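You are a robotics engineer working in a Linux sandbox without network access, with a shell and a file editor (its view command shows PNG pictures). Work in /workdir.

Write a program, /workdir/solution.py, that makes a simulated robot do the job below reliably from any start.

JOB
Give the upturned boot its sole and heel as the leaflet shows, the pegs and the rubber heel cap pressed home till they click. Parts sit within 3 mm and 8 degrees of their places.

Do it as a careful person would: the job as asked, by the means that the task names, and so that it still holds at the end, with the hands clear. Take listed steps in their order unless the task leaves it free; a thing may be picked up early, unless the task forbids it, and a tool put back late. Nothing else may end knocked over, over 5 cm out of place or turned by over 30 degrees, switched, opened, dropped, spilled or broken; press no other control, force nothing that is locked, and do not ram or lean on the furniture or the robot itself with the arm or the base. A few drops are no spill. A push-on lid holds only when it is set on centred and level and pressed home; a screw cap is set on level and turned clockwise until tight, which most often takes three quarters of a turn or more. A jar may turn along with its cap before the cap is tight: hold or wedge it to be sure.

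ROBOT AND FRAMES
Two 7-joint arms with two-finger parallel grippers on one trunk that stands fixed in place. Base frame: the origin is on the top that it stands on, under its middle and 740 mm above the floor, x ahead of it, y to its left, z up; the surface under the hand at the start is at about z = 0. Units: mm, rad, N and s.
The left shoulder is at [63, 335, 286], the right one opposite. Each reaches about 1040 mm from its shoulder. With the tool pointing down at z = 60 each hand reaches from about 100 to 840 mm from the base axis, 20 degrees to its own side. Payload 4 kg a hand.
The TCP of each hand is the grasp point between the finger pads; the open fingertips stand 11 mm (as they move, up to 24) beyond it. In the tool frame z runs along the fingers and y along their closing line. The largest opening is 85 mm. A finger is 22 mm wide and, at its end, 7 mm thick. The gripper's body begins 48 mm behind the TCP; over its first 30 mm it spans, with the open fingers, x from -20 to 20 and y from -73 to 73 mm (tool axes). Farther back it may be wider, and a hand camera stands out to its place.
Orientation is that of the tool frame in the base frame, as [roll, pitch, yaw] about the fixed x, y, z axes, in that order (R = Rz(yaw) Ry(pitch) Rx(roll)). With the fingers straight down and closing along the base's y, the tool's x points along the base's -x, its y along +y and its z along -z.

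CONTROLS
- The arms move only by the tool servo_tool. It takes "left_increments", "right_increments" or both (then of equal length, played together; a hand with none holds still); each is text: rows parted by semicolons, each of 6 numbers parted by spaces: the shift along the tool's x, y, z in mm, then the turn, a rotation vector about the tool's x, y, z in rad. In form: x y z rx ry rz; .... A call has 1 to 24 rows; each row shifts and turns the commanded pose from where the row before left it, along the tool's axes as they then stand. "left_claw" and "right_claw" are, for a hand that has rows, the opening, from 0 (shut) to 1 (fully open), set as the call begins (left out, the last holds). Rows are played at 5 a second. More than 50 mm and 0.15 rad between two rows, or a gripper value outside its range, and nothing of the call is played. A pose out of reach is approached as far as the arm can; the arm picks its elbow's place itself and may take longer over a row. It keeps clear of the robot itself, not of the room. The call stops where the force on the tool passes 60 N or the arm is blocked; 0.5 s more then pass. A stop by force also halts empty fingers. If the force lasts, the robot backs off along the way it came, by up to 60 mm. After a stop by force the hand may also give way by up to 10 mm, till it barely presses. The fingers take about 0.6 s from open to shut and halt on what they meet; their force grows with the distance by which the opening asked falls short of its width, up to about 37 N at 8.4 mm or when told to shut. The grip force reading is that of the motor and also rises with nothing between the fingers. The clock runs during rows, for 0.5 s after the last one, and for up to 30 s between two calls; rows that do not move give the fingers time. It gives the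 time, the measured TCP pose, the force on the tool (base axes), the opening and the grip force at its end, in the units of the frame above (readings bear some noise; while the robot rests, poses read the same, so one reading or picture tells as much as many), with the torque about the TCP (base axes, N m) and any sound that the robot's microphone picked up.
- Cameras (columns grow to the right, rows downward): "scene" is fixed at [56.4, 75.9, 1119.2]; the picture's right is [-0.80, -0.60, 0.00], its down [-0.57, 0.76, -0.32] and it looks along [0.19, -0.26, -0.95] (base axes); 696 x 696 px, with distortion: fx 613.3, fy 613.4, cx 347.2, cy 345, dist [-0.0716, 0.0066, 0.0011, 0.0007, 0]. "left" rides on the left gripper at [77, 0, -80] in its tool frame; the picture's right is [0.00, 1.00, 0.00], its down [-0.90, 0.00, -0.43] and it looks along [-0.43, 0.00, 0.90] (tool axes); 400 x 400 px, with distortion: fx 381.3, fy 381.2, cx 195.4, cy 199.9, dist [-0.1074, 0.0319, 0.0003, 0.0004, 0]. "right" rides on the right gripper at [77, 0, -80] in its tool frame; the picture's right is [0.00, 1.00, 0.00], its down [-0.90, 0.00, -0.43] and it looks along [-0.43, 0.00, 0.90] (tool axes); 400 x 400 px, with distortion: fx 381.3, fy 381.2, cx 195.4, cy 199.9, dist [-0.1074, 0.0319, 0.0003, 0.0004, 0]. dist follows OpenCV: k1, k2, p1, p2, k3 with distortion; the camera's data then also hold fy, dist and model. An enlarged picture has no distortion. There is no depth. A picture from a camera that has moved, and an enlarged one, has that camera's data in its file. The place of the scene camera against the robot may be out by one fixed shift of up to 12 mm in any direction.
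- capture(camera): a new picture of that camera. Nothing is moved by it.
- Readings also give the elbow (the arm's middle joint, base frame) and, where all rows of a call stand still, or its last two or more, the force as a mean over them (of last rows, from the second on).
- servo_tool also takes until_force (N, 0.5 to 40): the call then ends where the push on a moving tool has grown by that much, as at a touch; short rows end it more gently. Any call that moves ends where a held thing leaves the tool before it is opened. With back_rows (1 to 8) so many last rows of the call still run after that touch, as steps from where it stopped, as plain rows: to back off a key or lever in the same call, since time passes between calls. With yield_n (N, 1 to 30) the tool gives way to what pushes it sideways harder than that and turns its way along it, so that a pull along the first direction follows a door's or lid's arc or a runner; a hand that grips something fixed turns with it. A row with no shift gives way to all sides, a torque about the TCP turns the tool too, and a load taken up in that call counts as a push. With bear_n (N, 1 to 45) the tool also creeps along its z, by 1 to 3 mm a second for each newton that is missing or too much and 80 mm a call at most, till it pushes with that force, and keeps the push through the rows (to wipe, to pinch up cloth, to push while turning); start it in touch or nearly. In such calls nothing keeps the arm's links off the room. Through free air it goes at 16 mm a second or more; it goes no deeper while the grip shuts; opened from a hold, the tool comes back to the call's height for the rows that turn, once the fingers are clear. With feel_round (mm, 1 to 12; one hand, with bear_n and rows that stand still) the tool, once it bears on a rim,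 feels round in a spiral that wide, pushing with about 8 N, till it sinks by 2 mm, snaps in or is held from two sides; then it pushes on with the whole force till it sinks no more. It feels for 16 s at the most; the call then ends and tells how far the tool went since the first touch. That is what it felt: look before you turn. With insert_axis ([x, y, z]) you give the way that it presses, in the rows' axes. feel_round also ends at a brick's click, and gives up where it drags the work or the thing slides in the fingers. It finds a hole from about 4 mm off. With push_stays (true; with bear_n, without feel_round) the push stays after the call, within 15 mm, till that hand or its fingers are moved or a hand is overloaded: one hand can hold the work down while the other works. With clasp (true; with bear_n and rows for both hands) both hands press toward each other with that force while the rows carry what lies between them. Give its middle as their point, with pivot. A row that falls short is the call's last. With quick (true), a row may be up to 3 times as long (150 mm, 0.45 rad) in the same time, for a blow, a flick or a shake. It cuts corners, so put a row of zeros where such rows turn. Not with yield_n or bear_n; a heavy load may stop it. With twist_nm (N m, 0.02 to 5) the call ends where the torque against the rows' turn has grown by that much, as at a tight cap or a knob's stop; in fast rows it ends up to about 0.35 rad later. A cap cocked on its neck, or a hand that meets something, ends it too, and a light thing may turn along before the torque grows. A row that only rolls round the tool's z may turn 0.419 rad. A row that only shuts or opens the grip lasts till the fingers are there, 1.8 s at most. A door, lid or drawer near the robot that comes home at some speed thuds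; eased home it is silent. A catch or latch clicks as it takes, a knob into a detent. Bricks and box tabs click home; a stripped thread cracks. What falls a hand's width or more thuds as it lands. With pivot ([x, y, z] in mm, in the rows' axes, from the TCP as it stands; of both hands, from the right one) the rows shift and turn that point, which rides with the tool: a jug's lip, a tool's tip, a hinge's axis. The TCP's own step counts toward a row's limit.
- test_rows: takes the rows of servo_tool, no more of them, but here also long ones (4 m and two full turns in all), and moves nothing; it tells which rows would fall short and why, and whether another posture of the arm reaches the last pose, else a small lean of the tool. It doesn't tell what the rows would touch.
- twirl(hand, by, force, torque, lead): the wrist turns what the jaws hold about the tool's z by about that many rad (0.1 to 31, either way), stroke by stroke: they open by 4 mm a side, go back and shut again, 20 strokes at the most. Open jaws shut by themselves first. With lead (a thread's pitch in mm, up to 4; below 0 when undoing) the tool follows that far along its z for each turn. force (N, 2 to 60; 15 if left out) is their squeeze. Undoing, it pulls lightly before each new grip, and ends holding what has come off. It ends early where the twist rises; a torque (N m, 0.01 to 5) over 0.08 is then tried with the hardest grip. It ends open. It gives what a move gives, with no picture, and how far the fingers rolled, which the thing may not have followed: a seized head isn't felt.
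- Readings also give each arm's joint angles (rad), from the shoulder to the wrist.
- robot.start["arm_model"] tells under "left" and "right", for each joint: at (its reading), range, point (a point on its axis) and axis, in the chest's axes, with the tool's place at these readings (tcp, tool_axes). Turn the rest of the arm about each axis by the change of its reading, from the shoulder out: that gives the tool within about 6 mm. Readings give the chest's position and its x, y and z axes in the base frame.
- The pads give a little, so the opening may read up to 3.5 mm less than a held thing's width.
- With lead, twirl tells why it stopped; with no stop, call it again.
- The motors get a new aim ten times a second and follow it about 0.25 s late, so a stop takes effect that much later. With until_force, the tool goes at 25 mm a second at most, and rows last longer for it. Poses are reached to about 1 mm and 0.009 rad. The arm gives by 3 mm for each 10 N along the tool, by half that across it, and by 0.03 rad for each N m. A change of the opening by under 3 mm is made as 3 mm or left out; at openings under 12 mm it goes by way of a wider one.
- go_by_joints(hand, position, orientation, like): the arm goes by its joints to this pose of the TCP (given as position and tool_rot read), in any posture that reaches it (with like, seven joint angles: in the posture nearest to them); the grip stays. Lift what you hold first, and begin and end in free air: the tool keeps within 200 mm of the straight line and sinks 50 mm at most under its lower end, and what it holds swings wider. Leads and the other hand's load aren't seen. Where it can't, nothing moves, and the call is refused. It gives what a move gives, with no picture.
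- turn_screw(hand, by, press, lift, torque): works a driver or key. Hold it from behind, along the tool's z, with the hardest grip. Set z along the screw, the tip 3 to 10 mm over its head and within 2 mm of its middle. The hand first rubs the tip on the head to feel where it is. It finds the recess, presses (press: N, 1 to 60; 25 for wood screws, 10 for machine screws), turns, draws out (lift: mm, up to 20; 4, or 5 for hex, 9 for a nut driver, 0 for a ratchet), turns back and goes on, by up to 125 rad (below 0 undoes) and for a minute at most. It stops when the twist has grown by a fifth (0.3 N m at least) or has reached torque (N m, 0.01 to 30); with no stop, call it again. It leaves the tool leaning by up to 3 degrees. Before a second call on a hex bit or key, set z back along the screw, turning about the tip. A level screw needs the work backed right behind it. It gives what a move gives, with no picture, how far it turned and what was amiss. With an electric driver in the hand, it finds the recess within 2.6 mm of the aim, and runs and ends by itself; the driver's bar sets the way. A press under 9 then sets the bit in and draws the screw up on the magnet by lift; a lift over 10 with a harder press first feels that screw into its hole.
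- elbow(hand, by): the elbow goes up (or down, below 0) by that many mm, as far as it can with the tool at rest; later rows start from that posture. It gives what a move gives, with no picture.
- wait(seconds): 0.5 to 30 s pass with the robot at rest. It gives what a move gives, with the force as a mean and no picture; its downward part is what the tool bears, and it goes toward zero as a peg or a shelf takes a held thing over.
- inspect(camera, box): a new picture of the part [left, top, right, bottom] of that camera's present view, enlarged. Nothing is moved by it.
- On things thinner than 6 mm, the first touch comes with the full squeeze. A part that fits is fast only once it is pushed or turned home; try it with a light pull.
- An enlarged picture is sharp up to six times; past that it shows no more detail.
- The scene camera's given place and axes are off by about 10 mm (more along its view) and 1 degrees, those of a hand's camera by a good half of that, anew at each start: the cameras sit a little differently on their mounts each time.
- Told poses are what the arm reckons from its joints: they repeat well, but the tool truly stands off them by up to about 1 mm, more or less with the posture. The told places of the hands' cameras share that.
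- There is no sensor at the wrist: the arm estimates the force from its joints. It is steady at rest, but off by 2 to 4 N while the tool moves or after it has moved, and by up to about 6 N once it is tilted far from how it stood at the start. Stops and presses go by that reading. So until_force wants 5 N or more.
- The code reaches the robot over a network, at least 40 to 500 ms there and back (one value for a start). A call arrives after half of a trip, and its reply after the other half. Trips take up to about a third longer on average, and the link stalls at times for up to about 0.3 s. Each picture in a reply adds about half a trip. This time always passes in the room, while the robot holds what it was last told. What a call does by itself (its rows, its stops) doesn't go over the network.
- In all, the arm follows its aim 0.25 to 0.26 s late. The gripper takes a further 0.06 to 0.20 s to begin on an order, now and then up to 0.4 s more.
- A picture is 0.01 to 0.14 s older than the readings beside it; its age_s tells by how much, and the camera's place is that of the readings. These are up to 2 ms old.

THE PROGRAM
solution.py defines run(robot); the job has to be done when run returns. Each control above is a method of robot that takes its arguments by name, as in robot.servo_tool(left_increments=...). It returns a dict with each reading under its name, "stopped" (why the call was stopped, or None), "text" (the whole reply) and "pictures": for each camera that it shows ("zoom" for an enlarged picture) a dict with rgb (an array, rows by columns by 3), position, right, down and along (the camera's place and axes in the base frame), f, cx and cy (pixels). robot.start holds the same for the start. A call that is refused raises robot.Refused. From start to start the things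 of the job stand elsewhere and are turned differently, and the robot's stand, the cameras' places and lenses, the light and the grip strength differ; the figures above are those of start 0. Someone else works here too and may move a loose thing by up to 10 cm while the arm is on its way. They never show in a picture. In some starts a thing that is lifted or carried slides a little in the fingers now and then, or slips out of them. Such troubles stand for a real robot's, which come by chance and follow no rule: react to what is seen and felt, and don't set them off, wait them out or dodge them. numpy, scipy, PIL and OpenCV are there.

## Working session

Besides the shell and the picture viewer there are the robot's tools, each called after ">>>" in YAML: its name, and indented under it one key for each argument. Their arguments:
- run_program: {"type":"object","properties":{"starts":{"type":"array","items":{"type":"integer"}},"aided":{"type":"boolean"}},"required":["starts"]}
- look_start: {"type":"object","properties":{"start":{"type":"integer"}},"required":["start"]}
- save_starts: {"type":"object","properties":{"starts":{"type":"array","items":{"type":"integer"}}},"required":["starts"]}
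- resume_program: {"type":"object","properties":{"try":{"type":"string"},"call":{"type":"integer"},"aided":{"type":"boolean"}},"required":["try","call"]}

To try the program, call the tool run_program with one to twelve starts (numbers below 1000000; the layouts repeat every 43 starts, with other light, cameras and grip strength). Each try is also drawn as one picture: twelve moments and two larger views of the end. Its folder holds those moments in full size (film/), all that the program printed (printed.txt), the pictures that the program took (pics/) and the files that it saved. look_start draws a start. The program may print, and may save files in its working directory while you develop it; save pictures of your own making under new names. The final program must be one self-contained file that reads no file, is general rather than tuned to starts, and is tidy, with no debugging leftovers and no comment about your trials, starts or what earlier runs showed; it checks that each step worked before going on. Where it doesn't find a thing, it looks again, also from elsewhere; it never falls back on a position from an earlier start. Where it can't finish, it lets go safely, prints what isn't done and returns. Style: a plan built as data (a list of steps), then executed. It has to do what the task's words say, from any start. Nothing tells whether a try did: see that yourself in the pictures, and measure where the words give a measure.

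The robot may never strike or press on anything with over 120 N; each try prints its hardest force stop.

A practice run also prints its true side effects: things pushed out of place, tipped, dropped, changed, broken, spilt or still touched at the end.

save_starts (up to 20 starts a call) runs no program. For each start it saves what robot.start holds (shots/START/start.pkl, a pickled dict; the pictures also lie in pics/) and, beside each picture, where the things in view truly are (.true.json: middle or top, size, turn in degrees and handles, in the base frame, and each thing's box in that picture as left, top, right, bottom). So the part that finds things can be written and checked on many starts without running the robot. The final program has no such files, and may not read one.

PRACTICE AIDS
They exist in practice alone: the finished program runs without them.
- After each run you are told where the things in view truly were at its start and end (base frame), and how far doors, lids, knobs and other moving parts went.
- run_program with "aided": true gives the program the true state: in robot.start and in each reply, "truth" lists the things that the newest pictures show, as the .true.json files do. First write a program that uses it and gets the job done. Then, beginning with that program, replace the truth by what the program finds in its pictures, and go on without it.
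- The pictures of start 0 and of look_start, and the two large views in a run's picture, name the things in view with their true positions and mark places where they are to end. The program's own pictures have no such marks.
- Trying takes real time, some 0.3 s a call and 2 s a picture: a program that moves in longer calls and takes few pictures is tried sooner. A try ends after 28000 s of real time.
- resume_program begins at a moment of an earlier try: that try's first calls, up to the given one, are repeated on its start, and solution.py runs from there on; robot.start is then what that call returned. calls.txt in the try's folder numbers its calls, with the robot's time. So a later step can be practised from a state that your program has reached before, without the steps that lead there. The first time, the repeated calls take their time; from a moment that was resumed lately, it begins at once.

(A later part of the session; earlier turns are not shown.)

```bash
cd /workdir; cat dev/p5*.py dev/p6*.py dev/p8*.py
```

```text
# --------------------------------------------------------------------------------------------------------- workbench

SURVEY = [("left", move(400, 130, 470) @ downward(0, 10 * DEGREE)),
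          ("right", move(310, -280, 470) @ downward(0, 20 * DEGREE)),
          ("left", move(330, 230, 470) @ downward(-90 * DEGREE, 12 * DEGREE)),
          ("right", move(330, -120, 470) @ downward(0, 10 * DEGREE)),
          ("left", move(250, 100, 470) @ downward(40 * DEGREE, 20 * DEGREE)),
          ("right", move(300, -60, 470) @ downward(60 * DEGREE, 25 * DEGREE))]
# Yaw against the arm's own direction, pitch and distance of the views by which a camera is trued on the boot: three of
# the far ones first, then the near ones, which are like those at work.
FAR_VIEWS = [(0, 25, 300), (0, -5, 220), (-75, 45, 240), (0, 50, 240), (75, 25, 220), (-40, 30, 240), (40, 0, 240)]
NEAR_VIEWS = [(-140, 0, 150), (-90, 25, 160), (-45, 0, 145), (0, 30, 160), (45, 0, 145), (90, 25, 160), (140, 0, 150)]
PARKED = [(180, 310, -8), (270, 330, 0), (400, 400, 10), (380, 660, 40)]        # reach, height and pitch of an idle hand
TABLE_GRID = np.array(list(product(np.arange(-240.0, 640, 80), np.arange(-680.0, 700, 80), [10.0])))
VIEW_DOUBT = doubt(0.3, 0.3, 0.3, 0.002, 0.002, 0.002)      # between two poses of an arm


class Bench:
    """The two arms and what they know of the table."""

    def __init__(self, robot):
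        self.robot = robot
        self.left, self.right = Arm(robot, "left"), Arm(robot, "right")
        self.arms = {"left": self.left, "right": self.right}
        self.room = Room([self.left.linkage.shoulder, self.right.linkage.shoulder])
        for arm, other in ((self.left, self.right), (self.right, self.left)):
            arm.room, arm.other = self.room, other
        self.boots = {}         # the boot's pose as each arm measures it
        self.overviews = []
        self.unseen = TABLE_GRID
        self.searched = []      # where the part that is being looked for is not
        self.active = self.right

    def take_in(self, picture):
        """Learns the boot's place and the room's bounds from a wide picture, and keeps it for finding parts."""
        picture.lens.learn_hue(picture)
        self.overviews.append(picture)
        if self.room.boot is None:
            for hint in spot(BOOT, picture, SEAT_HEIGHT + 5, count=1):
                found = fit(BOOT, [picture], hint.pose, doubt(10, 10, 10, 0.01, 0.01, 0.1), 6)
                if hint.score > 0.55 and found.support > 0.7:
                    self.room.boot = found.pose
        self.room.note(picture)
        clear, inside = picture.sample(cv2.erode(picture.clear, np.ones((25, 25)), borderValue=0), TABLE_GRID[:, None])
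        rays = np.linspace(TABLE_GRID, picture.camera[:3, 3], 16)[1:]
        unhidden = self.room.body_distance(rays.reshape(-1, 3)).reshape(15, -1).min(0) > 0
        seen = TABLE_GRID[(clear[:, 0] > 0.9) & inside[:, 0] & unhidden]
        self.unseen = self.unseen[length(self.unseen[:, None] - seen).min(1, initial=99) > 1]
        return picture

    def explore(self, near):
        """Looks at the nearest stretch of table that has not been seen lately. Tells whether there was one."""
        places = self.unseen[self.room.distance(self.unseen) > -25]
        if len(places):
            nearest = places[np.argmin(length(places - near))]
            self.unseen = self.unseen[length(self.unseen - nearest) > 90]
            arm = self.view(places[length(places - nearest) < 170].mean(0), 380, 40) or self.view(nearest, 300, 30)
            if arm:
                self.take_in(arm.look())
        return len(places) > 0

    def survey(self):
        """Looks over the table from high up. Tells whether the boot and the leaflet were found."""
        for arm in self.arms.values():
            arm.lens.learn_hue(arm.first_view)
        for index, (name, tool) in enumerate(SURVEY):
            arm = self.arms[name]
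            if index < 3 or self.room.leaflet is None:
                if not arm.reach(tool):
                    self.make_way(arm, tool[:3, 3])
                    arm.travel(tool)
                self.take_in(arm.look())
        for arm in self.arms.values():
            self.room.note(arm.first_view)
        return self.room.leaflet is not None

    def redraw(self):
        """Maps the room anew from the wide pictures, which tell places better once the cameras are trued."""
        self.room.table = self.room.paper_edge = np.empty((0, 2))
        for picture in self.overviews + [self.left.first_view, self.right.first_view]:
            self.room.note(picture)

    def make_way(self, arm, *places):
        """Parks the other arm well away from the places where an arm is going to work."""
        self.active, idle = arm, arm.other

        def distance(angles):
            balls = idle.balls(angles, idle.width)
            rods = [(place * [1, 1, 0], place * [1, 1, 0] + 700 * UP) for place in places]
            rods += [(top, arm.linkage.shoulder + 400 * UP) for _, top in rods]
            return min(np.min(rod_distance(balls[:, :3], *rod) - balls[:, 3]) for rod in rods)

        choices = [(min(distance(idle.angles), 260), None)]
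        for yaw, (reach, height, pitch) in product(np.arange(-120, 121, 15), PARKED):
            tool = move(*idle.linkage.shoulder[:2], height, yaw=yaw * DEGREE) @ move(reach) @ downward(0, pitch * DEGREE)
            angles = idle.posture(tool, 25) if choices[0][0] < 240 else None
            if angles is not None:
                choices.append((min(distance(angles), 260) - 12 * np.abs(angles - idle.angles).max() - 10, tool))
        for _, tool in sorted(choices, key=lambda choice: -choice[0]):
            if tool is None or idle.reach(tool):
                return

    def view(self, point, distance, margin=12):
        """Brings a camera to look at a point. Gives its arm, or None."""
        def effort(arm):
            return abs(length(point[:2] - arm.linkage.shoulder[:2]) - 350) + 120 * (arm is not self.active)

        for arm in sorted(self.arms.values(), key=effort):
            self.make_way(arm, point)
            if arm.view(point, distance, margin=margin):
                return arm
        return None

    def true_camera(self, arm):
        """Measures the boot from several sides, which tells both its pose and how the camera sits on the hand."""
        boot, sightings = self.room.boot, []
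        self.make_way(arm, boot[:3, 3], apply(boot, 2 * BOOT.middle))
        outward = np.arctan2(*(boot[:2, 3] - arm.linkage.shoulder[:2])[::-1])
        for view in FAR_VIEWS + NEAR_VIEWS:
            near, (yaw, pitch, distance) = view in NEAR_VIEWS, view
            middle = apply(boot, (40, 0, 0) if near else BOOT.middle)
            tool = arm.viewpoint(middle, distance, outward + yaw * DEGREE, pitch * DEGREE)
            if near != (len(sightings) >= 3) or arm.posture(tool) is None or not arm.reach(tool):
                continue
            picture = arm.look()
            hints = [] if near else spot(BOOT, picture, middle[2], middle, 30, count=1)
            guess, spread = hints[0].pose if hints else boot, 3 if near else 10
            found = fit(BOOT, [picture], guess, doubt(spread, spread, spread, 0.03, 0.03, 0.05), 4 if near else 6)
            if found.support > 0.75:
                sightings.append((picture.told, inverse(picture.camera) @ found.pose, found.doubt + VIEW_DOUBT))
                boot, arm.lens.error = reconcile(sightings, boot)
                self.room.boot = boot
        self.boots[arm.name] = boot
        return len(sightings) >= 5


def reconcile(sightings, boot):
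    """The pose of the level boot and the error of the camera's mount that agree best with sightings of the boot."""
    about = move(*BOOT.middle)

    def unpack(values):
        return move(*values[:3], yaw=values[3]), nudge(values[4:])

    def misfits(values):
        frame, error = unpack(values)
        parts = [np.linalg.solve(np.linalg.cholesky(spread), gap(told @ error @ seen @ about, frame @ about))
                 for told, seen, spread in sightings]
        return np.concatenate(parts + [values[4:] / np.repeat([6, 0.01], 3), [(values[2] - SEAT_HEIGHT) / 0.7]])

    start = np.r_[boot[:3, 3], heading(boot), np.zeros(6)]
    return unpack(least_squares(misfits, start, x_scale=[1, 1, 1, 0.01] + [1] * 3 + [0.01] * 3).x)


# ----------------------------------------------------------------------------------------------------- finding parts

# shape is the part as it shows; side is 1 where it lies right way up and -1 where it lies upside down.
Sighting = namedtuple("Sighting", "shape side pose doubt pictures")
PEDESTAL = 17.0         # height at which the small parts are laid out
TILTS = [(0, 0), (0, 0.3), (0, -0.3), (0.3, 0), (-0.3, 0)]


def corners(shape, frame, margin):
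    """The corners of a box round a posed shape."""
    points = shape.edges(shape.middle + [300, 0, 100])[0]
    return apply(frame, list(product(*zip(points.min(0) - margin, points.max(0) + margin))))


def tilted(shape, frame, **angles):
    return frame @ move(*shape.middle, **angles) @ move(*-shape.middle)


def guesses(shape, level):
    """Poses, with their doubts, in which a plate may lie where its colour was seen."""
    if shape is PEG_BLOCK:
        yield level, doubt(5, 5, 0.3, 0.005, 0.005, 0.1)
    elif shape.arched:
        for pitch, yaw in product((0, -0.3, 0.3), (0, np.pi)):
            yield tilted(shape, level, yaw=yaw, pitch=pitch), doubt(10, 10, 15, 0.25, 0.25, 0.1)
    else:
        yield level, doubt(5, 5, 10, 0.01, 0.01, 0.1)
        for roll, pitch in TILTS:
            yield tilted(shape, level, roll=roll, pitch=pitch), doubt(5, 5, 10, 0.2, 0.2, 0.2)


def readings(shape, picture, point, radius):
    """The ways in which a loose part may lie near a point, by the colours in a picture."""
    if shape is PEG:
        looks = [(LYING_PEG, LYING, doubt(8, 4, 4, 0.1, 0.05, 0.01)), (STANDING_PEG, move(), doubt(4, 4, 5, 0.01, 0.01, 0.01))]
        if point[2] > 100:
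            looks = [(outline, LYING, doubt(3, 4, 4, 0.1, 0.1, 0.01)) for outline in (PEG_ON_BOOT, LYING_PEG)]
        for outline, placing, spread in looks:
            for hint in spot(outline, picture, point[2] + outline.top - 10, point, radius):
                yield from [Sighting(PEG, 1, hint.pose @ placing, spread, [])] * (hint.score > 0.25)
    else:
        for side in (1, -1) if shape.arched else (1,):
            model = shape if side > 0 else shape.reshaped(1, side)
            for hint in spot(model, picture, point[2], point, radius, count=2):
                if hint.score > 0.3:
                    yield from (Sighting(model, side, *guess, []) for guess in guesses(model, hint.pose))


def recognise(room, shape, picture, point, radius):
    """The reading of a picture that its edges bear out best, or None. The likelier readings come first."""
    best, support = None, 0.5 if shape is PEG and point[2] > 100 else 0.7
    for reading in readings(shape, picture, point, radius):
        found = fit(reading.shape, [picture], reading.pose, reading.doubt, 3 + shape.size / 30)
        overhang = shape.size / 2 if len(shape.holes) else 3
        if found.support > support and room.bears(apply(found.pose, reading.shape.inner), overhang):
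            best, support = reading._replace(pose=found.pose), found.support + (0.03 if shape.arched else 0.12)
        if support > 0.93:
            break
    return best


def examine(bench, arm, shape, point):
    """Looks for a loose part near a point, and measures it in an enlarged picture. Gives the sighting or None."""
    rough = recognise(bench.room, shape, bench.take_in(arm.look()), point, 90 if shape.arched or point[2] > 100 else 50)
    if rough is None:
        return None
    picture = arm.look(corners(rough.shape, rough.pose, 10))
    spread = rough.doubt + doubt(0, 0, 0, 0.02, 0.02, 0)
    found = fit(rough.shape, [picture], rough.pose, spread, 3)
    ray = picture.camera[:3, 3] - apply(found.pose, rough.shape.middle)
    lowest = apply(found.pose, rough.shape.inner)[:, 2].min()
    sunk = max((2 if lowest < 100 else SEAT_HEIGHT - 3) - lowest, 0)
    frame = move(*sunk * ray / ray[2]) @ found.pose
    return rough._replace(pose=frame, doubt=spread, pictures=[picture]) if found.support > 0.6 else None


def second_look(arm, found):
    """A small part that has tumbled may lie at any height and slope, which takes a view from another side to tell."""
    shape, _, frame, spread, pictures = found
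    middle = apply(frame, shape.middle)
    ray = unit(middle - pictures[0].camera[:3, 3])
    if shape.arched or not arm.view(middle, 190, unlike=ray):
        return found
    pictures, spread = pictures + [arm.look(corners(shape, frame, 22))], spread + doubt(0, 0, 0, 0.2, 0.2, 0)
    support = 0.6
    for (roll, pitch), depth in product(TILTS, (0, 8, -8)):
        both = fit(shape, pictures, move(*depth * ray) @ tilted(shape, frame, roll=roll, pitch=pitch), spread, 4)
        if both.support > support:
            found, support = found._replace(pose=both.pose, doubt=spread, pictures=pictures), both.support + 0.04
        if support > 0.97:
            break
    return found


def with_side(found):
    """The sighting of a small plate that has tumbled, with the side that it shows: the shank's back has no rib, the
    cap's has holes, and a lift's outline is not quite the same on both sides."""
    shape, _, frame, spread, pictures = found
    if shape is SHANK:
        over = relief(pictures[0], frame @ move(z=2.5), 15, 4.3) < 0.02
    elif shape is CAP:
        over = relief(pictures[0], frame @ move(HOLES[0][0], 0, CAP.top), 1.5, 18) > 0.07
    elif shape in (BROWN_LIFT, CREAM_LIFT, RED_LIFT):
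        right, wrong = (fit(model, pictures, frame, spread, 2).misfit for model in (shape, shape.reshaped(1, -1)))
        over = wrong < 0.85 * right
    else:
        over = False
    return found._replace(shape=shape.reshaped(1, -1), side=-1) if over else found


def leads(bench, shape, places):
    """Points where a plate may lie: the given ones, then what pictures hint at, with new pictures as they run out."""
    height = PEDESTAL + shape.thickness if 40 < shape.size < 100 else max(shape.top, 12)
    read, faint = [], []
    yield from places
    while True:
        unread = [picture for picture in bench.overviews if picture not in read]
        if unread:
            read.append(unread[-1])
            hints = [hint for hint in spot(shape, unread[-1], height) if hint.score > 0.3]
            faint = sorted(faint + [hint for hint in hints if hint.score <= 0.6], key=lambda hint: hint.score)[-5:]
            yield from (apply(hint.pose, shape.middle) for hint in hints if hint.score > 0.6)
        elif faint:
            yield apply(faint.pop().pose, shape.middle)
        elif not bench.explore(places[0] if places else bench.room.boot[:3, 3]):
            return


def search(bench, shape, points):
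    """Looks closely at one point after another until a loose part is found. Gives its sighting or None."""
    for point in points:
        new = all(shape is not sought or length(point - other) > 45 for sought, other in bench.searched)
        if new and bench.room.distance(point[None])[0] > -25:
            arm = bench.view(point, 190 + 0.55 * shape.size)
            bench.searched.append((shape, point))
            found = arm and examine(bench, arm, shape, point)
            if found:
                return found
    return None


def above_block(points):
    return points[..., 2] > 14


def above_hole(points):
    return points[..., 2] > PEG_DEPTH


def peg_in_block(bench):
    """The sighting of a peg that stands in the block, or None."""
    block = search(bench, PEG_BLOCK, leads(bench, PEG_BLOCK, []))
    if block is None:
        return None
    picture, slots = block.pictures[-1], [block.pose @ move(x, 0, 4.0) for x in (-40, 0, 40)]
    likeness = picture.likeness(PEG.colour)
    slots = [slot for slot in slots if picture.sample(likeness, apply(slot, PEG.inner[12:])[:, None])[0].mean() > 0.25]
    slot = max(slots, key=lambda slot: length(slot[:3, 3] - bench.right.linkage.shoulder), default=None)
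    return None if slot is None else Sighting(PEG, 1, slot, doubt(1, 1, 0.7, 0.015, 0.015, 0.01), [])


def locate(bench, shape, places, mistakes):
    """Finds a loose part, first at the places where it was last known to be, but not where it was mistaken twice."""
    bench.searched = [(shape, place) for place in mistakes if np.sum(length(mistakes - place) < 45) > 1]
    if shape is PEG:
        found = (search(bench, PEG, places) or peg_in_block(bench)
                 or search(bench, PEG, leads(bench, LYING_PEG, places)))
    else:
        found = search(bench, shape, leads(bench, shape, places))
    if found is None:
        mistakes.clear()
        bench.unseen = TABLE_GRID
        raise Trouble("it was not found")
    return found
ATTEMPTS = 16


def persist(name, attempt, *arguments):
    """Repeats an attempt until it tells of success."""
    for _ in range(ATTEMPTS):
        try:
            if attempt(*arguments):
                return
        except Trouble as trouble:
            print(f"{name}: {trouble}")
        except (ValueError, IndexError, cv2.error) as error:
            print(f"{name}: what was seen made no sense ({error})")
    raise Trouble(f"{name} did not succeed")


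def prepare(bench):
    persist("the survey of the table", bench.survey)
    for arm in (bench.left, bench.right):
        try:
            persist(f"truing the {arm.name} camera", bench.true_camera, arm)
        except Trouble:
            del bench.arms[arm.name]
            bench.active = arm.other
    if not bench.arms:
        raise Trouble("neither camera could be trued on the boot")
    bench.redraw()


def execute(bench, plan):
    """Carries out the steps in their order. Gives the fitter that was at work last, and the steps that are not done."""
    for number, step in enumerate(plan):
        fitter = Fitter(bench, step)
        try:
            persist(step.name, step.work, fitter)
        except Trouble:
            return fitter, plan[number:]
        if step.shape is PEG:
            bench.room.pegs.append(step.seat[:2, 3])
    return fitter, []


def run(robot):
    bench, undone = Bench(robot), PLAN
    try:
        prepare(bench)
        fitter, undone = execute(bench, PLAN)
        fitter.recover()
        if fitter.held is not None:
            fitter.set_down()
        bench.active.line(raised(bench.active.aim, 60), until_force=10)
    except Trouble as trouble:
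        print(f"Stopped: {trouble}.")
    print(f"Not done: {', '.join(step.name for step in undone)}." if undone else "The sole and the heel are fitted.")
```

```bash
cd /workdir; cat dev/p1*.py dev/p2*.py dev/p3*.py
```

```text
"""Gives the upturned boot its pegs, shank, filler, soles, heel lifts and heel cap.

The hands' cameras find each part by its colour and outline and measure its pose by its edges. Each part is measured
where it lies, again in the fingers, and once more on the boot. Lengths are in mm, poses are 4 x 4 matrices.
"""
from collections import Counter, namedtuple
from itertools import chain, cycle, islice, product

import cv2
import numpy as np
from scipy.interpolate import CubicSpline
from scipy.linalg import block_diag
from scipy.ndimage import gaussian_filter1d
from scipy.optimize import least_squares
from scipy.spatial.transform import Rotation


# ---------------------------------------------------------------------------------------------------------- geometry

UP = np.array([0.0, 0.0, 1.0])
DEGREE = np.pi / 180


def first(choice):
    return choice[0]


def length(vectors):
    return np.linalg.norm(vectors, axis=-1)


def unit(vectors):
    return np.asarray(vectors, float) / np.maximum(length(vectors), 1e-9)[..., None]


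def turn(vector):
    """The rotation matrix of a rotation vector."""
    return cv2.Rodrigues(np.asarray(vector, float))[0]


def pose(rotation=np.eye(3), position=(0, 0, 0)):
    matrix = np.eye(4)
    matrix[:3, :3], matrix[:3, 3] = rotation, position
    return matrix


def move(x=0.0, y=0.0, z=0.0, roll=0.0, pitch=0.0, yaw=0.0):
    return pose(turn([0, 0, yaw]) @ turn([0, pitch, 0]) @ turn([roll, 0, 0]), (x, y, z))


def nudge(step):
    """The pose of a shift and a rotation vector."""
    return pose(turn(step[3:]), step[:3])


def inverse(frame):
    return pose(frame[:3, :3].T, -frame[:3, :3].T @ frame[:3, 3])


def apply(frame, points):
    return np.asarray(points, float) @ frame[:3, :3].T + frame[:3, 3]


def gap(start, end):
    """The shift and the rotation vector that lead from one pose to another, in the axes of the first."""
    between = inverse(start) @ end
    return np.r_[between[:3, 3], Rotation.from_matrix(between[:3, :3]).as_rotvec()]


def raised(frame, height):
    return move(z=height) @ frame


def backed(tool, distance):
    return tool @ move(z=-distance)


def heading(frame):
    return np.arctan2(frame[1, 0], frame[0, 0])


def roll_pitch_yaw(frame):
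    rest = turn(-heading(frame) * UP) @ frame[:3, :3]
    return np.array([np.arctan2(-rest[1, 2], rest[1, 1]), np.arctan2(-rest[2, 0], rest[0, 0]), heading(frame)])


def downward(yaw=0.0, pitch=0.0):
    """A tool that points down with its camera's side toward yaw; a positive pitch swings the fingers to that side."""
    return move(yaw=yaw, roll=np.pi) @ move(pitch=pitch)


def box_distance(points, low, high):
    """Signed distance of points from a box."""
    beyond = np.maximum(np.subtract(low, points), np.subtract(points, high))
    return length(np.maximum(beyond, 0)) + np.minimum(beyond.max(-1), 0)


def rod_distance(points, start, end):
    """Distance of points from a straight piece of line."""
    axis, offset = np.subtract(end, start), points - np.asarray(start, float)
    return length(offset - np.clip(offset @ axis / (axis @ axis), 0, 1)[..., None] * axis)


# ------------------------------------------------------------------------------------------------------------ shapes
# The boot's frame has its origin in the rear peg hole, x toward the toe and z up. Soles, lifts and the cap have theirs
# under their rear hole, the other parts under their middle.

INSOLE = [(-12.4, 0), (-11, -9.2), (-5.4, -16.1), (5, -20.6), (20, -23.7), (40, -25.7), (58, -26.9), (76, -28.5),
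          (94, -29.8), (112, -30.1), (130.1, -28.5), (146.4, -24.3), (158.6, -18.2), (167, -10.7), (171, -0.1),
          (170.6, 10.2), (165.5, 19.4), (155.9, 25.4), (141.9, 29.8), (126, 31.5), (110, 31.4), (93.9, 29.5),
          (77.9, 26.9), (66, 25.1), (56, 24.5), (40, 24.6), (20, 23.5), (5, 20.7), (-5.4, 16.1), (-11, 9.2)]
HOLES = [(22, -12), (22, 12), (0, 0)]
BREAST = 36.0           # where the flat front of the heel lies
SEAT_HEIGHT = 142.6     # of the boot's heel seat above the table
RAMP = np.arctan2(9.42, 54.7)
PEG_LENGTH, PEG_RADIUS, PEG_CHAMFER, PEG_DEPTH = 34.5, 3.0, 1.2, 8.0
PEG_TOP = PEG_LENGTH - PEG_DEPTH

# A colour as log(red / green), log(blue / green) and log(green), each less that of the table, and their tolerances.
Colour = namedtuple("Colour", "red blue light hue_spread light_spread shiny", defaults=(0.06, 0.35, False))


def arch(x):
    """Height of the insole along the boot."""
    return np.interp(x, [39.3, 94, 141, 241], [0, 9.42, 9.42, -4.2])


def resample(loop, spacing):
    """Evenly spaced points along a closed polygon."""
    loop = np.vstack([loop, loop[:1]])
    run = np.r_[0, np.cumsum(length(np.diff(loop, axis=0)))]
    spots = np.linspace(0, run[-1], int(run[-1] / spacing), endpoint=False)
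    return np.c_[np.interp(spots, run, loop[:, 0]), np.interp(spots, run, loop[:, 1])]


def sole_outline(margin):
    knots = np.array(INSOLE + INSOLE[:1])
    run = np.r_[0, np.cumsum(length(np.diff(knots, axis=0)))]
    curve, spots = CubicSpline(run, knots, bc_type="periodic"), np.arange(0, run[-1], 0.5)
    return curve(spots) + margin * unit(curve(spots, 1))[:, ::-1] * [1, -1]


def heel_outline(margin):
    outline = sole_outline(margin)
    return outline[outline[:, 0] <= BREAST + 0.25]


def rounded_box(x, y, size_x, size_y, radius):
    angles = (np.arange(64) + 0.5) * np.pi / 32
    ring = np.c_[np.cos(angles), np.sin(angles)]
    return (x, y) + np.sign(ring) * (size_x / 2 - radius, size_y / 2 - radius) + radius * ring


def peg_holes(radius):
    return [rounded_box(x, y, 2 * radius, 2 * radius, radius) for x, y in HOLES]


class Plate:
    """A flat or arched part, given by the outlines in its upper face (all anticlockwise)."""

    shading = 0.6       # how much the log of the brightness varies over it

    def __init__(self, outline, thickness, colour, holes=(), pockets=(), arched=False, top=None):
        self.outline, self.holes, self.thickness, self.colour = outline, holes, thickness, colour
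        self.top = thickness if top is None else top
        self.arched = arched
        self.size = np.ptp(outline[:, 0])
        self.middle = self.on_top((outline.min(0) + outline.max(0))[None] / 2)[0]
        loops = [(outline, 1, 1.2 + self.size / 80)] + [(loop, -1, 1.3) for loop in holes]
        edges = []
        for loop, side, spacing in loops + [(loop, -1, 4.0) for loop in pockets]:
            fine = self.on_top(resample(loop, spacing / 4))
            tangents = unit(np.roll(fine, -1, axis=0) - np.roll(fine, 1, axis=0))
            edges.append(np.c_[fine, tangents, side * np.cross(tangents, UP), np.full(len(fine), side > 0)][::4])
        edges = np.vstack(edges)
        self.points, self.tangents, self.outward = edges[:, :3], edges[:, 3:6], edges[:, 6:9]
        self.walls = edges[:, 9] * thickness
        self.inner = (self.points - 2.0 * self.outward)[self.walls > 0]

    def on_top(self, places):
        return np.c_[places, self.top + self.arched * arch(places[:, 0])]

    def reshaped(self, along, across):
        """The part with its length and its width scaled; -1 across turns it over."""
        sign, centre = int(np.sign(across)), self.middle[:2] * [1, 0]
        outline, *holes = [(loop[::sign] - centre) * [along, across] + centre for loop in [self.outline, *self.holes]]
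        return Plate(outline, self.thickness, self.colour, holes, arched=sign * self.arched)

    def edges(self, eye):
        """Points on the edges seen from the eye, their tangents, outward directions and the walls under them."""
        return self.points, self.tangents, self.outward, self.walls


class Peg:
    """A chamfered dowel along z."""

    colour, arched, holes, shading = Colour(0.42, -0.2, -0.05, 0.12, 0.5), False, (), 3.0
    size = top = PEG_LENGTH
    middle = PEG_LENGTH / 2 * UP
    inner = np.outer(np.arange(2, PEG_LENGTH - 1), UP)

    def edges(self, eye):
        """The silhouette from the eye: two straight sides and the two rounded ends."""
        view = unit(self.middle - eye)
        side = unit(np.cross(view, UP))
        along = np.cross(side, view)
        heights = np.outer(np.linspace(2, PEG_LENGTH - 2, 26), UP)
        points = [heights + PEG_RADIUS * side, heights - PEG_RADIUS * side]
        outward = [np.tile(side, (26, 1)), np.tile(-side, (26, 1))]
        angles = np.linspace(25, 155, 9) * DEGREE
        for end, sign in ((0, -1), (PEG_LENGTH, 1)):
            normals = np.outer(np.cos(angles), side) + sign * np.outer(np.sin(angles), along)
            spokes = unit(normals * [1, 1, 0])
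            face = end * UP + (PEG_RADIUS - PEG_CHAMFER) * spokes
            shoulder = (end - sign * PEG_CHAMFER) * UP + PEG_RADIUS * spokes
            points.append(np.where(np.sum((face - shoulder) * normals, axis=1, keepdims=True) > 0, face, shoulder))
            outward.append(normals)
        points, outward = np.vstack(points), np.vstack(outward)
        tangents = np.cross(view, outward)
        tangents[:52] = UP
        return points, tangents, outward, np.zeros(len(points))


BOOT = Plate(sole_outline(0), 7.0, Colour(0.33, -0.175, 0.27), peg_holes(3.25), arched=True, top=0,
             pockets=[rounded_box(66.5, 0, 52, 14, 3.2), rounded_box(118, 3.5, 44, 42, 8.2)])
PEG_BLOCK = Plate(rounded_box(0, 0, 140, 40, 0.5), 16.0, Colour(0.125, 0.155, 0.03, 0.05))
PEG = Peg()
LYING = move(-PEG_LENGTH / 2, 0, PEG_RADIUS, pitch=np.pi / 2)       # a peg's pose when it lies on the origin
# How a loose peg looks from above. On the boot, which has almost its colour, its hue has to match closely.
LYING_PEG = Plate(rounded_box(0, 0, PEG_LENGTH, 6, 1), PEG_RADIUS, PEG.colour)
PEG_ON_BOOT = Plate(LYING_PEG.outline, PEG_RADIUS, Colour(0.38, -0.225, 0.15, 0.035, 0.8))
STANDING_PEG = Plate(rounded_box(0, 0, 7, 7, 3.5), 25.0, PEG.colour)
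SHANK = Plate(rounded_box(0, 0, 50, 12, 3.1), 1.5, Colour(0.17, 0.12, 0.45, 0.035, 0.4, shiny=True))
CORK = Plate(rounded_box(0, 0, 42, 40, 8.3), 4.0, Colour(0.48, -0.33, 0.03, 0.08))
MIDSOLE = Plate(sole_outline(1.5), 4.0, Colour(0.48, -0.32, 0.1, 0.07), peg_holes(3.5), arched=True)
OUTSOLE = Plate(sole_outline(1.5), 4.5, Colour(0.25, 0.115, -0.68), peg_holes(3.5), arched=True)
BROWN_LIFT = Plate(heel_outline(0.5), 4.4, Colour(0.55, -0.085, -0.5, 0.08), peg_holes(3.55))
CREAM_LIFT = Plate(heel_outline(-0.33), 4.4, Colour(0.26, -0.085, 0.46), peg_holes(3.55))
RED_LIFT = Plate(heel_outline(-1.1), 4.4, Colour(0.92, 0.01, -0.66, 0.14), peg_holes(3.55))
CAP = Plate(heel_outline(-1.63), 6.6, Colour(0.245, 0.115, -0.65))


# ------------------------------------------------------------------------------------------------------------ vision

# A measured pose, its covariance (shift and turn about the shape's middle), the share of the shape's edges that were
# found, and how far they lie off in the last picture.
Fit = namedtuple("Fit", "pose doubt support misfit")
Hint = namedtuple("Hint", "score pose")


def fingertip(width):
    """How far the fingertips stand beyond the TCP at an opening."""
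    return np.sqrt(57.15 ** 2 - (width / 2 - 5.3) ** 2) - 32.5


def camera_pose(data):
    axes = np.c_[data["right"], data["down"], data["along"]]
    return pose(Rotation.from_matrix(axes).as_matrix(), data["position"])


def shades(rgb):
    """log(red / green), log(blue / green) and log(green) of colours."""
    logs = np.log(np.maximum(rgb, 0) + 4)
    return np.stack([logs[..., 0] - logs[..., 1], logs[..., 2] - logs[..., 1], logs[..., 1]], axis=-1)


class Lens:
    """What is learned about one camera: the error of its mount and the hue in which it shows the table."""

    def __init__(self):
        self.error = np.eye(4)
        self.hues = np.empty((0, 2))
        self.table_hue = np.array([-0.2, -0.1])

    def learn_hue(self, picture):
        hues = picture.shades[::6, ::6, :2].reshape(-1, 2)
        self.hues = np.vstack([self.hues, hues[(hues.max(1) < 0.07) & (hues.sum(1) < -0.13)]])
        if len(self.hues) > 400:
            greenness = -self.hues.sum(1)
            self.table_hue = np.median(self.hues[greenness >= np.percentile(greenness, 70)], axis=0)
            for _ in range(4):
                self.table_hue = self.hues[length(self.hues - self.table_hue) < 0.06].mean(0)


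class Picture:
    """One picture with its camera's geometry.

    tool and width place the fingers, balls stand for an arm in the view, and bodies tells how far points are from
    what else may block it.
    """

    def __init__(self, data, lens, tool, width, balls=np.empty((0, 4)), bodies=None):
        self.lens, self.tool, self.width = lens, tool, width
        self.told = camera_pose(data)
        self.focal = np.array([data["f"], data.get("fy", data["f"])])
        self.centre = np.array([data["cx"], data["cy"]]) - 0.5
        self.distortion = np.array(data.get("dist", np.zeros(5)))
        self.rgb = cv2.GaussianBlur(np.float32(data["rgb"]), (0, 0), 0.6)
        self.shades = shades(cv2.GaussianBlur(self.rgb, (0, 0), 0.8))
        grid = np.stack(np.meshgrid(*[np.linspace(0, len(self.rgb) - 1, 80)] * 2), axis=-1)
        rays, offsets = self.rays(grid), balls[:, :3] - self.camera[:3, 3]
        hidden = self.behind_fingers(self.camera[:3, 3] + 300 * rays)
        hidden |= np.any(rays @ offsets.T > np.sqrt(np.maximum(length(offsets) ** 2 - balls[:, 3] ** 2, 0)), axis=1)
        depth = np.full(len(rays), 0.0 if bodies else 1e4)
        for _ in range(30 if bodies else 0):
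            depth += np.clip(bodies(self.camera[:3, 3] + depth[:, None] * rays) + 3, 0, 200)
        self.clear, self.depth = (cv2.resize(np.float32(image).reshape(80, 80), self.rgb.shape[1::-1])
                                  for image in (~hidden, depth))

    @property
    def camera(self):
        return self.told @ self.lens.error

    def project(self, points):
        """Pixels of points; those far off the view come out as -1."""
        local = apply(inverse(self.camera), points)
        depth = np.maximum(local[..., 2], 1e-3)
        x, y = local[..., 0] / depth, local[..., 1] / depth
        (k1, k2, p1, p2, _), r = self.distortion, x * x + y * y
        gain = 1 + k1 * r + k2 * r * r
        flat = np.stack([x * gain + 2 * p1 * x * y + p2 * (r + 2 * x * x),
                         y * gain + 2 * p2 * x * y + p1 * (r + 2 * y * y)], axis=-1)
        return np.where((r < 1.2)[..., None], flat * self.focal + self.centre, -1).astype(np.float32)

    def behind_fingers(self, points):
        hidden = np.zeros(points.shape[:-1], bool)
        eye = apply(inverse(self.tool), self.camera[:3, 3])
        rays = apply(inverse(self.tool), points) - eye + 1e-6
        half, tip = self.width / 2, fingertip(self.width)
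        for side, (deep, low) in product((1, -1), ((9, tip + 0.7), (16, tip - 5), (30, tip - 32))):
            sides = (np.array([[-12, side * (half - 0.3), -60], [12, side * (half + deep), low]]) - eye) / rays[:, None]
            enter, leave = sides.min(1).max(1), sides.max(1).min(1)
            hidden |= (enter < leave) & (enter < 1)
        return hidden

    def behind_bodies(self, points):
        """Which points of a grid lie low down and behind the boot or the robot's stand."""
        return (self.sample(self.depth, points)[0] < length(points - self.camera[:3, 3]) - 30) & (points[..., 2] < 100)

    def sample(self, image, points):
        """The values of an image of this picture at a grid of points, and which of the points are in the frame."""
        pixels = self.project(points)
        inside = np.all((pixels >= 0) & (pixels <= np.array(image.shape[1::-1]) - 1), axis=-1)
        values = cv2.remap(image, pixels.reshape(len(points), -1, 2), None, cv2.INTER_LINEAR)
        return values.reshape(points.shape[:-1] + image.shape[2:]), inside

    def table(self):
        """Which pixels show the table."""
        return (length(self.shades[..., :2] - self.lens.table_hue) < 0.06) & (self.clear > 0.9)

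    def likeness(self, colour):
        """How well each pixel matches a colour, from 0 to 1. A shiny one also counts by standing out from its ground."""
        misfit = hue_misfit = (length(self.shades[..., :2] - self.lens.table_hue - colour[:2]) / colour.hue_spread) ** 2
        table = self.table()
        if table.mean() > 0.04:
            light = self.shades[..., 2] - np.median(self.shades[..., 2][table])
            misfit = hue_misfit + ((light - colour.light) / colour.light_spread) ** 2
        glare = (self.rgb.min(-1) > 225) & (colour.light > 0.35)
        match = np.maximum(1 / (1 + (misfit / 2) ** 2), 0.8 * glare)
        if colour.shiny:
            change = self.shades - shades(np.float32(cv2.medianBlur(np.uint8(self.rgb), 61)))
            contrast = (length(change[..., :2]) / 0.05) ** 2 + (np.maximum(change[..., 2], 0) / 0.1) ** 2
            match = (match + np.maximum(1 / (1 + (hue_misfit / 3.3) ** 2), glare) * contrast / (1 + contrast)) / 2
        return np.float32(match * self.clear)

    def rays(self, pixels):
        matrix = np.array([[self.focal[0], 0, self.centre[0]], [0, self.focal[1], self.centre[1]], [0, 0, 1]])
        flat = cv2.undistortPoints(np.float64(pixels).reshape(-1, 1, 2), matrix, self.distortion).reshape(-1, 2)
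        return unit(np.c_[flat, np.ones(len(flat))]) @ self.camera[:3, :3].T

    def ground(self, mask, height=0.0):
        """Where the rays of the marked pixels meet a level plane; those that run nearly level are left out."""
        rays, eye = self.rays(np.argwhere(mask)[:, ::-1]) if mask.any() else np.empty((0, 3)), self.camera[:3, 3]
        rays = rays[rays[:, 2] < -0.3]
        return eye + rays * ((height - eye[2]) / rays[:, 2:])

    def trace(self, shape, frame, reach, keep):
        """Looks across each edge of a posed shape for where the shape's own colour ends.

        Gives the edge points and their directions across the view, how far out the edge was found, how far out the
        foot of its wall would show, how distinct it is, and the size of a pixel.
        """
        eye = apply(inverse(frame), self.camera[:3, 3])
        points, tangents, outward, walls = shape.edges(eye)
        across = unit(np.cross(tangents, points - eye))
        across *= np.sign(np.sum(across * outward, axis=1))[:, None]
        foot = np.maximum(-walls * across[:, 2], 0)
        pixel = length(shape.middle - eye) / self.focal[0]
        step = max(pixel / 2, reach / 16)
        offsets = np.arange(-reach - 7 * step, reach + foot.max() + 7 * step, step)
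        lines = points[:, None] + offsets[:, None] * across[:, None]
        strips = lines[:, :, None] + np.linspace(-1, 1, 5)[:, None] * max(pixel, 0.6) * tangents[:, None, None]
        colours, inside = self.sample(self.rgb, apply(frame, strips))
        profile = colours.mean(2)

        def in_view(spots):
            places = apply(frame, spots)
            return keep(spots) & ~self.behind_fingers(places) & ~self.behind_bodies(places[:, None])[:, 0]

        own, shown = self.sample(self.rgb, apply(frame, shape.inner)[:, None])
        shown = shown[:, 0] & in_view(shape.inner)
        seen = inside.all((1, 2)) & in_view(points) & in_view(points + (0.4 + pixel) * across) & (shown.sum() > 3)
        if not seen.any():
            return np.empty((0, 10))
        change = np.log(profile + 10) - np.log(np.median(own[shown, 0], axis=0) + 10)
        light = change.mean(-1, keepdims=True)
        change = (change - light) / 0.11 + light / shape.shading
        rise = length(gaussian_filter1d(change, 2.0, axis=1, order=1, mode="nearest"))
        rise = rise / np.hypot(1, rise / 0.25) / (1 + np.sum(np.roll(change, 5, axis=1) ** 2, axis=-1))
        astray = offsets - np.clip(offsets, 0, foot[:, None])
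        peak = (rise * np.exp(-(astray / (reach + step)) ** 2))[:, 5:-7].argmax(1) + 5
        rows = np.arange(len(points))
        distinct = np.clip(rise[rows, peak] / 0.04, 0, 1)
        slope = length(gaussian_filter1d(profile, 2.0, axis=1, order=1, mode="nearest"))
        for _ in range(4):
            peak = peak - 1 + slope[rows[:, None], peak[:, None] + [-1, 0, 1]].argmax(1)
        before, top, after = slope[rows[:, None], peak[:, None] + [-1, 0, 1]].T
        found = offsets[peak] + step * np.clip((after - before) / np.maximum(4 * top - 2 * (before + after), 1e-6), -1, 1)
        return np.c_[points, across, found, foot, distinct, np.full(len(points), pixel)][seen]


def everywhere(points):
    return np.ones(points.shape[:-1], bool)


def doubt(x, y, z, roll, pitch, yaw):
    return np.diag(np.square([x, y, z, roll, pitch, yaw]))


def doubt_at(frame, spread):
    """A covariance of shift and turn as it shows in another frame of the same rigid body."""
    rotation, position = frame[:3, :3].T, frame[:3, 3]
    change = np.block([[rotation, rotation @ np.cross(position, np.eye(3))], [np.zeros((3, 3)), rotation]])
    return change @ spread @ change.T


def fit(shape, pictures, guess, guess_doubt, reach=4.0, keep=everywhere):
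    """The pose near a guess that lays a shape's edges on those in some pictures. keep picks the points that can show.

    The last picture counts as exact. The others may be shifted against it by what an arm errs, and the shape may show
    a little fatter or thinner than it is. The support is that of the picture which agrees least.
    """
    about, frame, earlier = move(*shape.middle), guess, pictures[:-1]
    slack = [0.12] + [0.4 if picture.lens is pictures[-1].lens else 1.5 for picture in earlier for _ in range(3)]
    prior = block_diag(np.linalg.inv(guess_doubt), np.diag(1 / np.square(slack)))
    step = np.zeros(len(prior))
    for round_ in range(9):
        span = max(reach * 0.68 ** round_, max(slack) + 0.4)
        traces = [picture.trace(shape, frame, span, keep) for picture in pictures]
        if min(map(len, traces)) < 6:
            return Fit(guess, guess_doubt, 0.0, np.inf)
        edges, source = np.vstack(traces), np.repeat(np.arange(len(traces)), [len(trace) for trace in traces])
        points, across, (found, foot, distinct, pixel) = edges[:, :3], edges[:, 3:6], edges[:, 6:].T
        slopes = np.column_stack([across, np.cross(points - shape.middle, across), np.ones(len(edges))]
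                                 + [across * (source == index)[:, None] for index in range(len(earlier))])
        noise = 0.08 + 0.25 * pixel
        trust = np.minimum(1, 30 / np.bincount(source)[source]) * distinct / noise ** 2
        drift = np.r_[gap(guess @ about, frame @ about), np.zeros(len(slack))]
        step[:6] = 0
        for scale in span * np.array([0.8, 0.5, 0.3, 0.3]):
            miss = found - slopes @ step
            miss -= np.clip(miss, 0, foot) if round_ < 2 else foot * (miss > foot / 2)
            weights = trust / (1 + (miss / np.maximum(scale, 1.5 * noise)) ** 2) ** 2
            firmness = slopes.T @ (weights[:, None] * slopes) + prior
            step += np.linalg.solve(firmness, slopes.T @ (weights * miss) - prior @ (drift + step))
        frame = frame @ about @ nudge(step[:6]) @ inverse(about)
    agrees = (np.abs(miss) < 3 * noise) & (distinct > 0.5)
    return Fit(frame, np.linalg.inv(firmness)[:6, :6], np.min(np.bincount(source, agrees) / np.bincount(source)),
               np.minimum(np.abs(miss), 0.4)[source == len(earlier)].mean())


def relief(picture, frame, half_length, half_width):
    """How uneven the brightness is across a strip round the origin of a frame."""
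    across = np.linspace(-1, 1, 60)
    strip = [[(x, y * half_width, 0) for x in np.linspace(-half_length, half_length, 30)] for y in across]
    profile = picture.sample(picture.shades, apply(frame, strip))[0][..., 2].mean(1)
    return np.std(profile - np.polyval(np.polyfit(across, profile, 2), across))


def spot(shape, picture, height, near=None, radius=0.0, count=3):
    """The best places for a level shape whose top is at a height, by colour: anywhere in the picture, or near a point."""
    cell = max(0.8, shape.size / 100)
    margin = shape.size / 2 + 12
    likeness = picture.likeness(shape.colour)
    if near is None:
        extent = picture.ground(cv2.blur(likeness, (3, 3)) > 0.4, height)[:, :2]
        if len(extent) < 8:
            return []
        low, high = np.maximum(extent.min(0), -700) - margin, np.minimum(extent.max(0), 850) + margin
    else:
        low, high = near[:2] - radius - margin, near[:2] + radius + margin
    if np.any(high - low < 2 * margin):
        return []
    x, y = np.meshgrid(np.arange(low[0], high[0] + cell, cell), np.arange(low[1], high[1] + cell, cell))
    plane = np.stack([x, y, np.full_like(x, height)], axis=-1)
    view, inside = picture.sample(likeness, plane)
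    view *= inside & ~picture.behind_bodies(plane)
    half = int(margin / cell)
    best, best_yaw = -1.0, 0.0
    for yaw in np.arange(0, 360, 6) * DEGREE:
        score = cv2.matchTemplate(view, stencil(shape, yaw, cell, half), cv2.TM_CCORR)
        best, best_yaw = np.maximum(score, best), np.where(score > best, yaw, best_yaw)
    hints = []
    for _ in range(count):
        _, score, _, (column, row) = cv2.minMaxLoc(best)
        place = move(*plane[row + half, column + half], yaw=best_yaw[row, column]) @ move(*-shape.middle)
        hints.append(Hint(score, place))
        cv2.circle(best, (column, row), int(0.5 * shape.size / cell), -1, -1)
    return [hint for hint in hints if hint.score > 0.15]


def stencil(shape, yaw, cell, half):
    """Weights that add up the likeness inside a turned shape and take off that around it and in its holes."""
    def filled(loops):
        mask = np.zeros((2 * half + 1, 2 * half + 1), np.uint8)
        for loop in loops:
            corners = (loop - shape.middle[:2]) @ turn(yaw * UP)[:2, :2].T / cell + half
            cv2.fillPoly(mask, [np.int32(np.round(corners * 16))], 1, shift=4)
        return mask > 0

    body, holes = filled([shape.outline]), filled(shape.holes)
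    outside = cv2.distanceTransform(np.uint8(~body), cv2.DIST_L2, 3) * cell
    ring, body = (outside > 2) & (outside < 9), body & ~holes
    return np.float32(body / body.sum() - 1.6 * ring / ring.sum() - 0.12 * holes / max(holes.sum(), 1))
```

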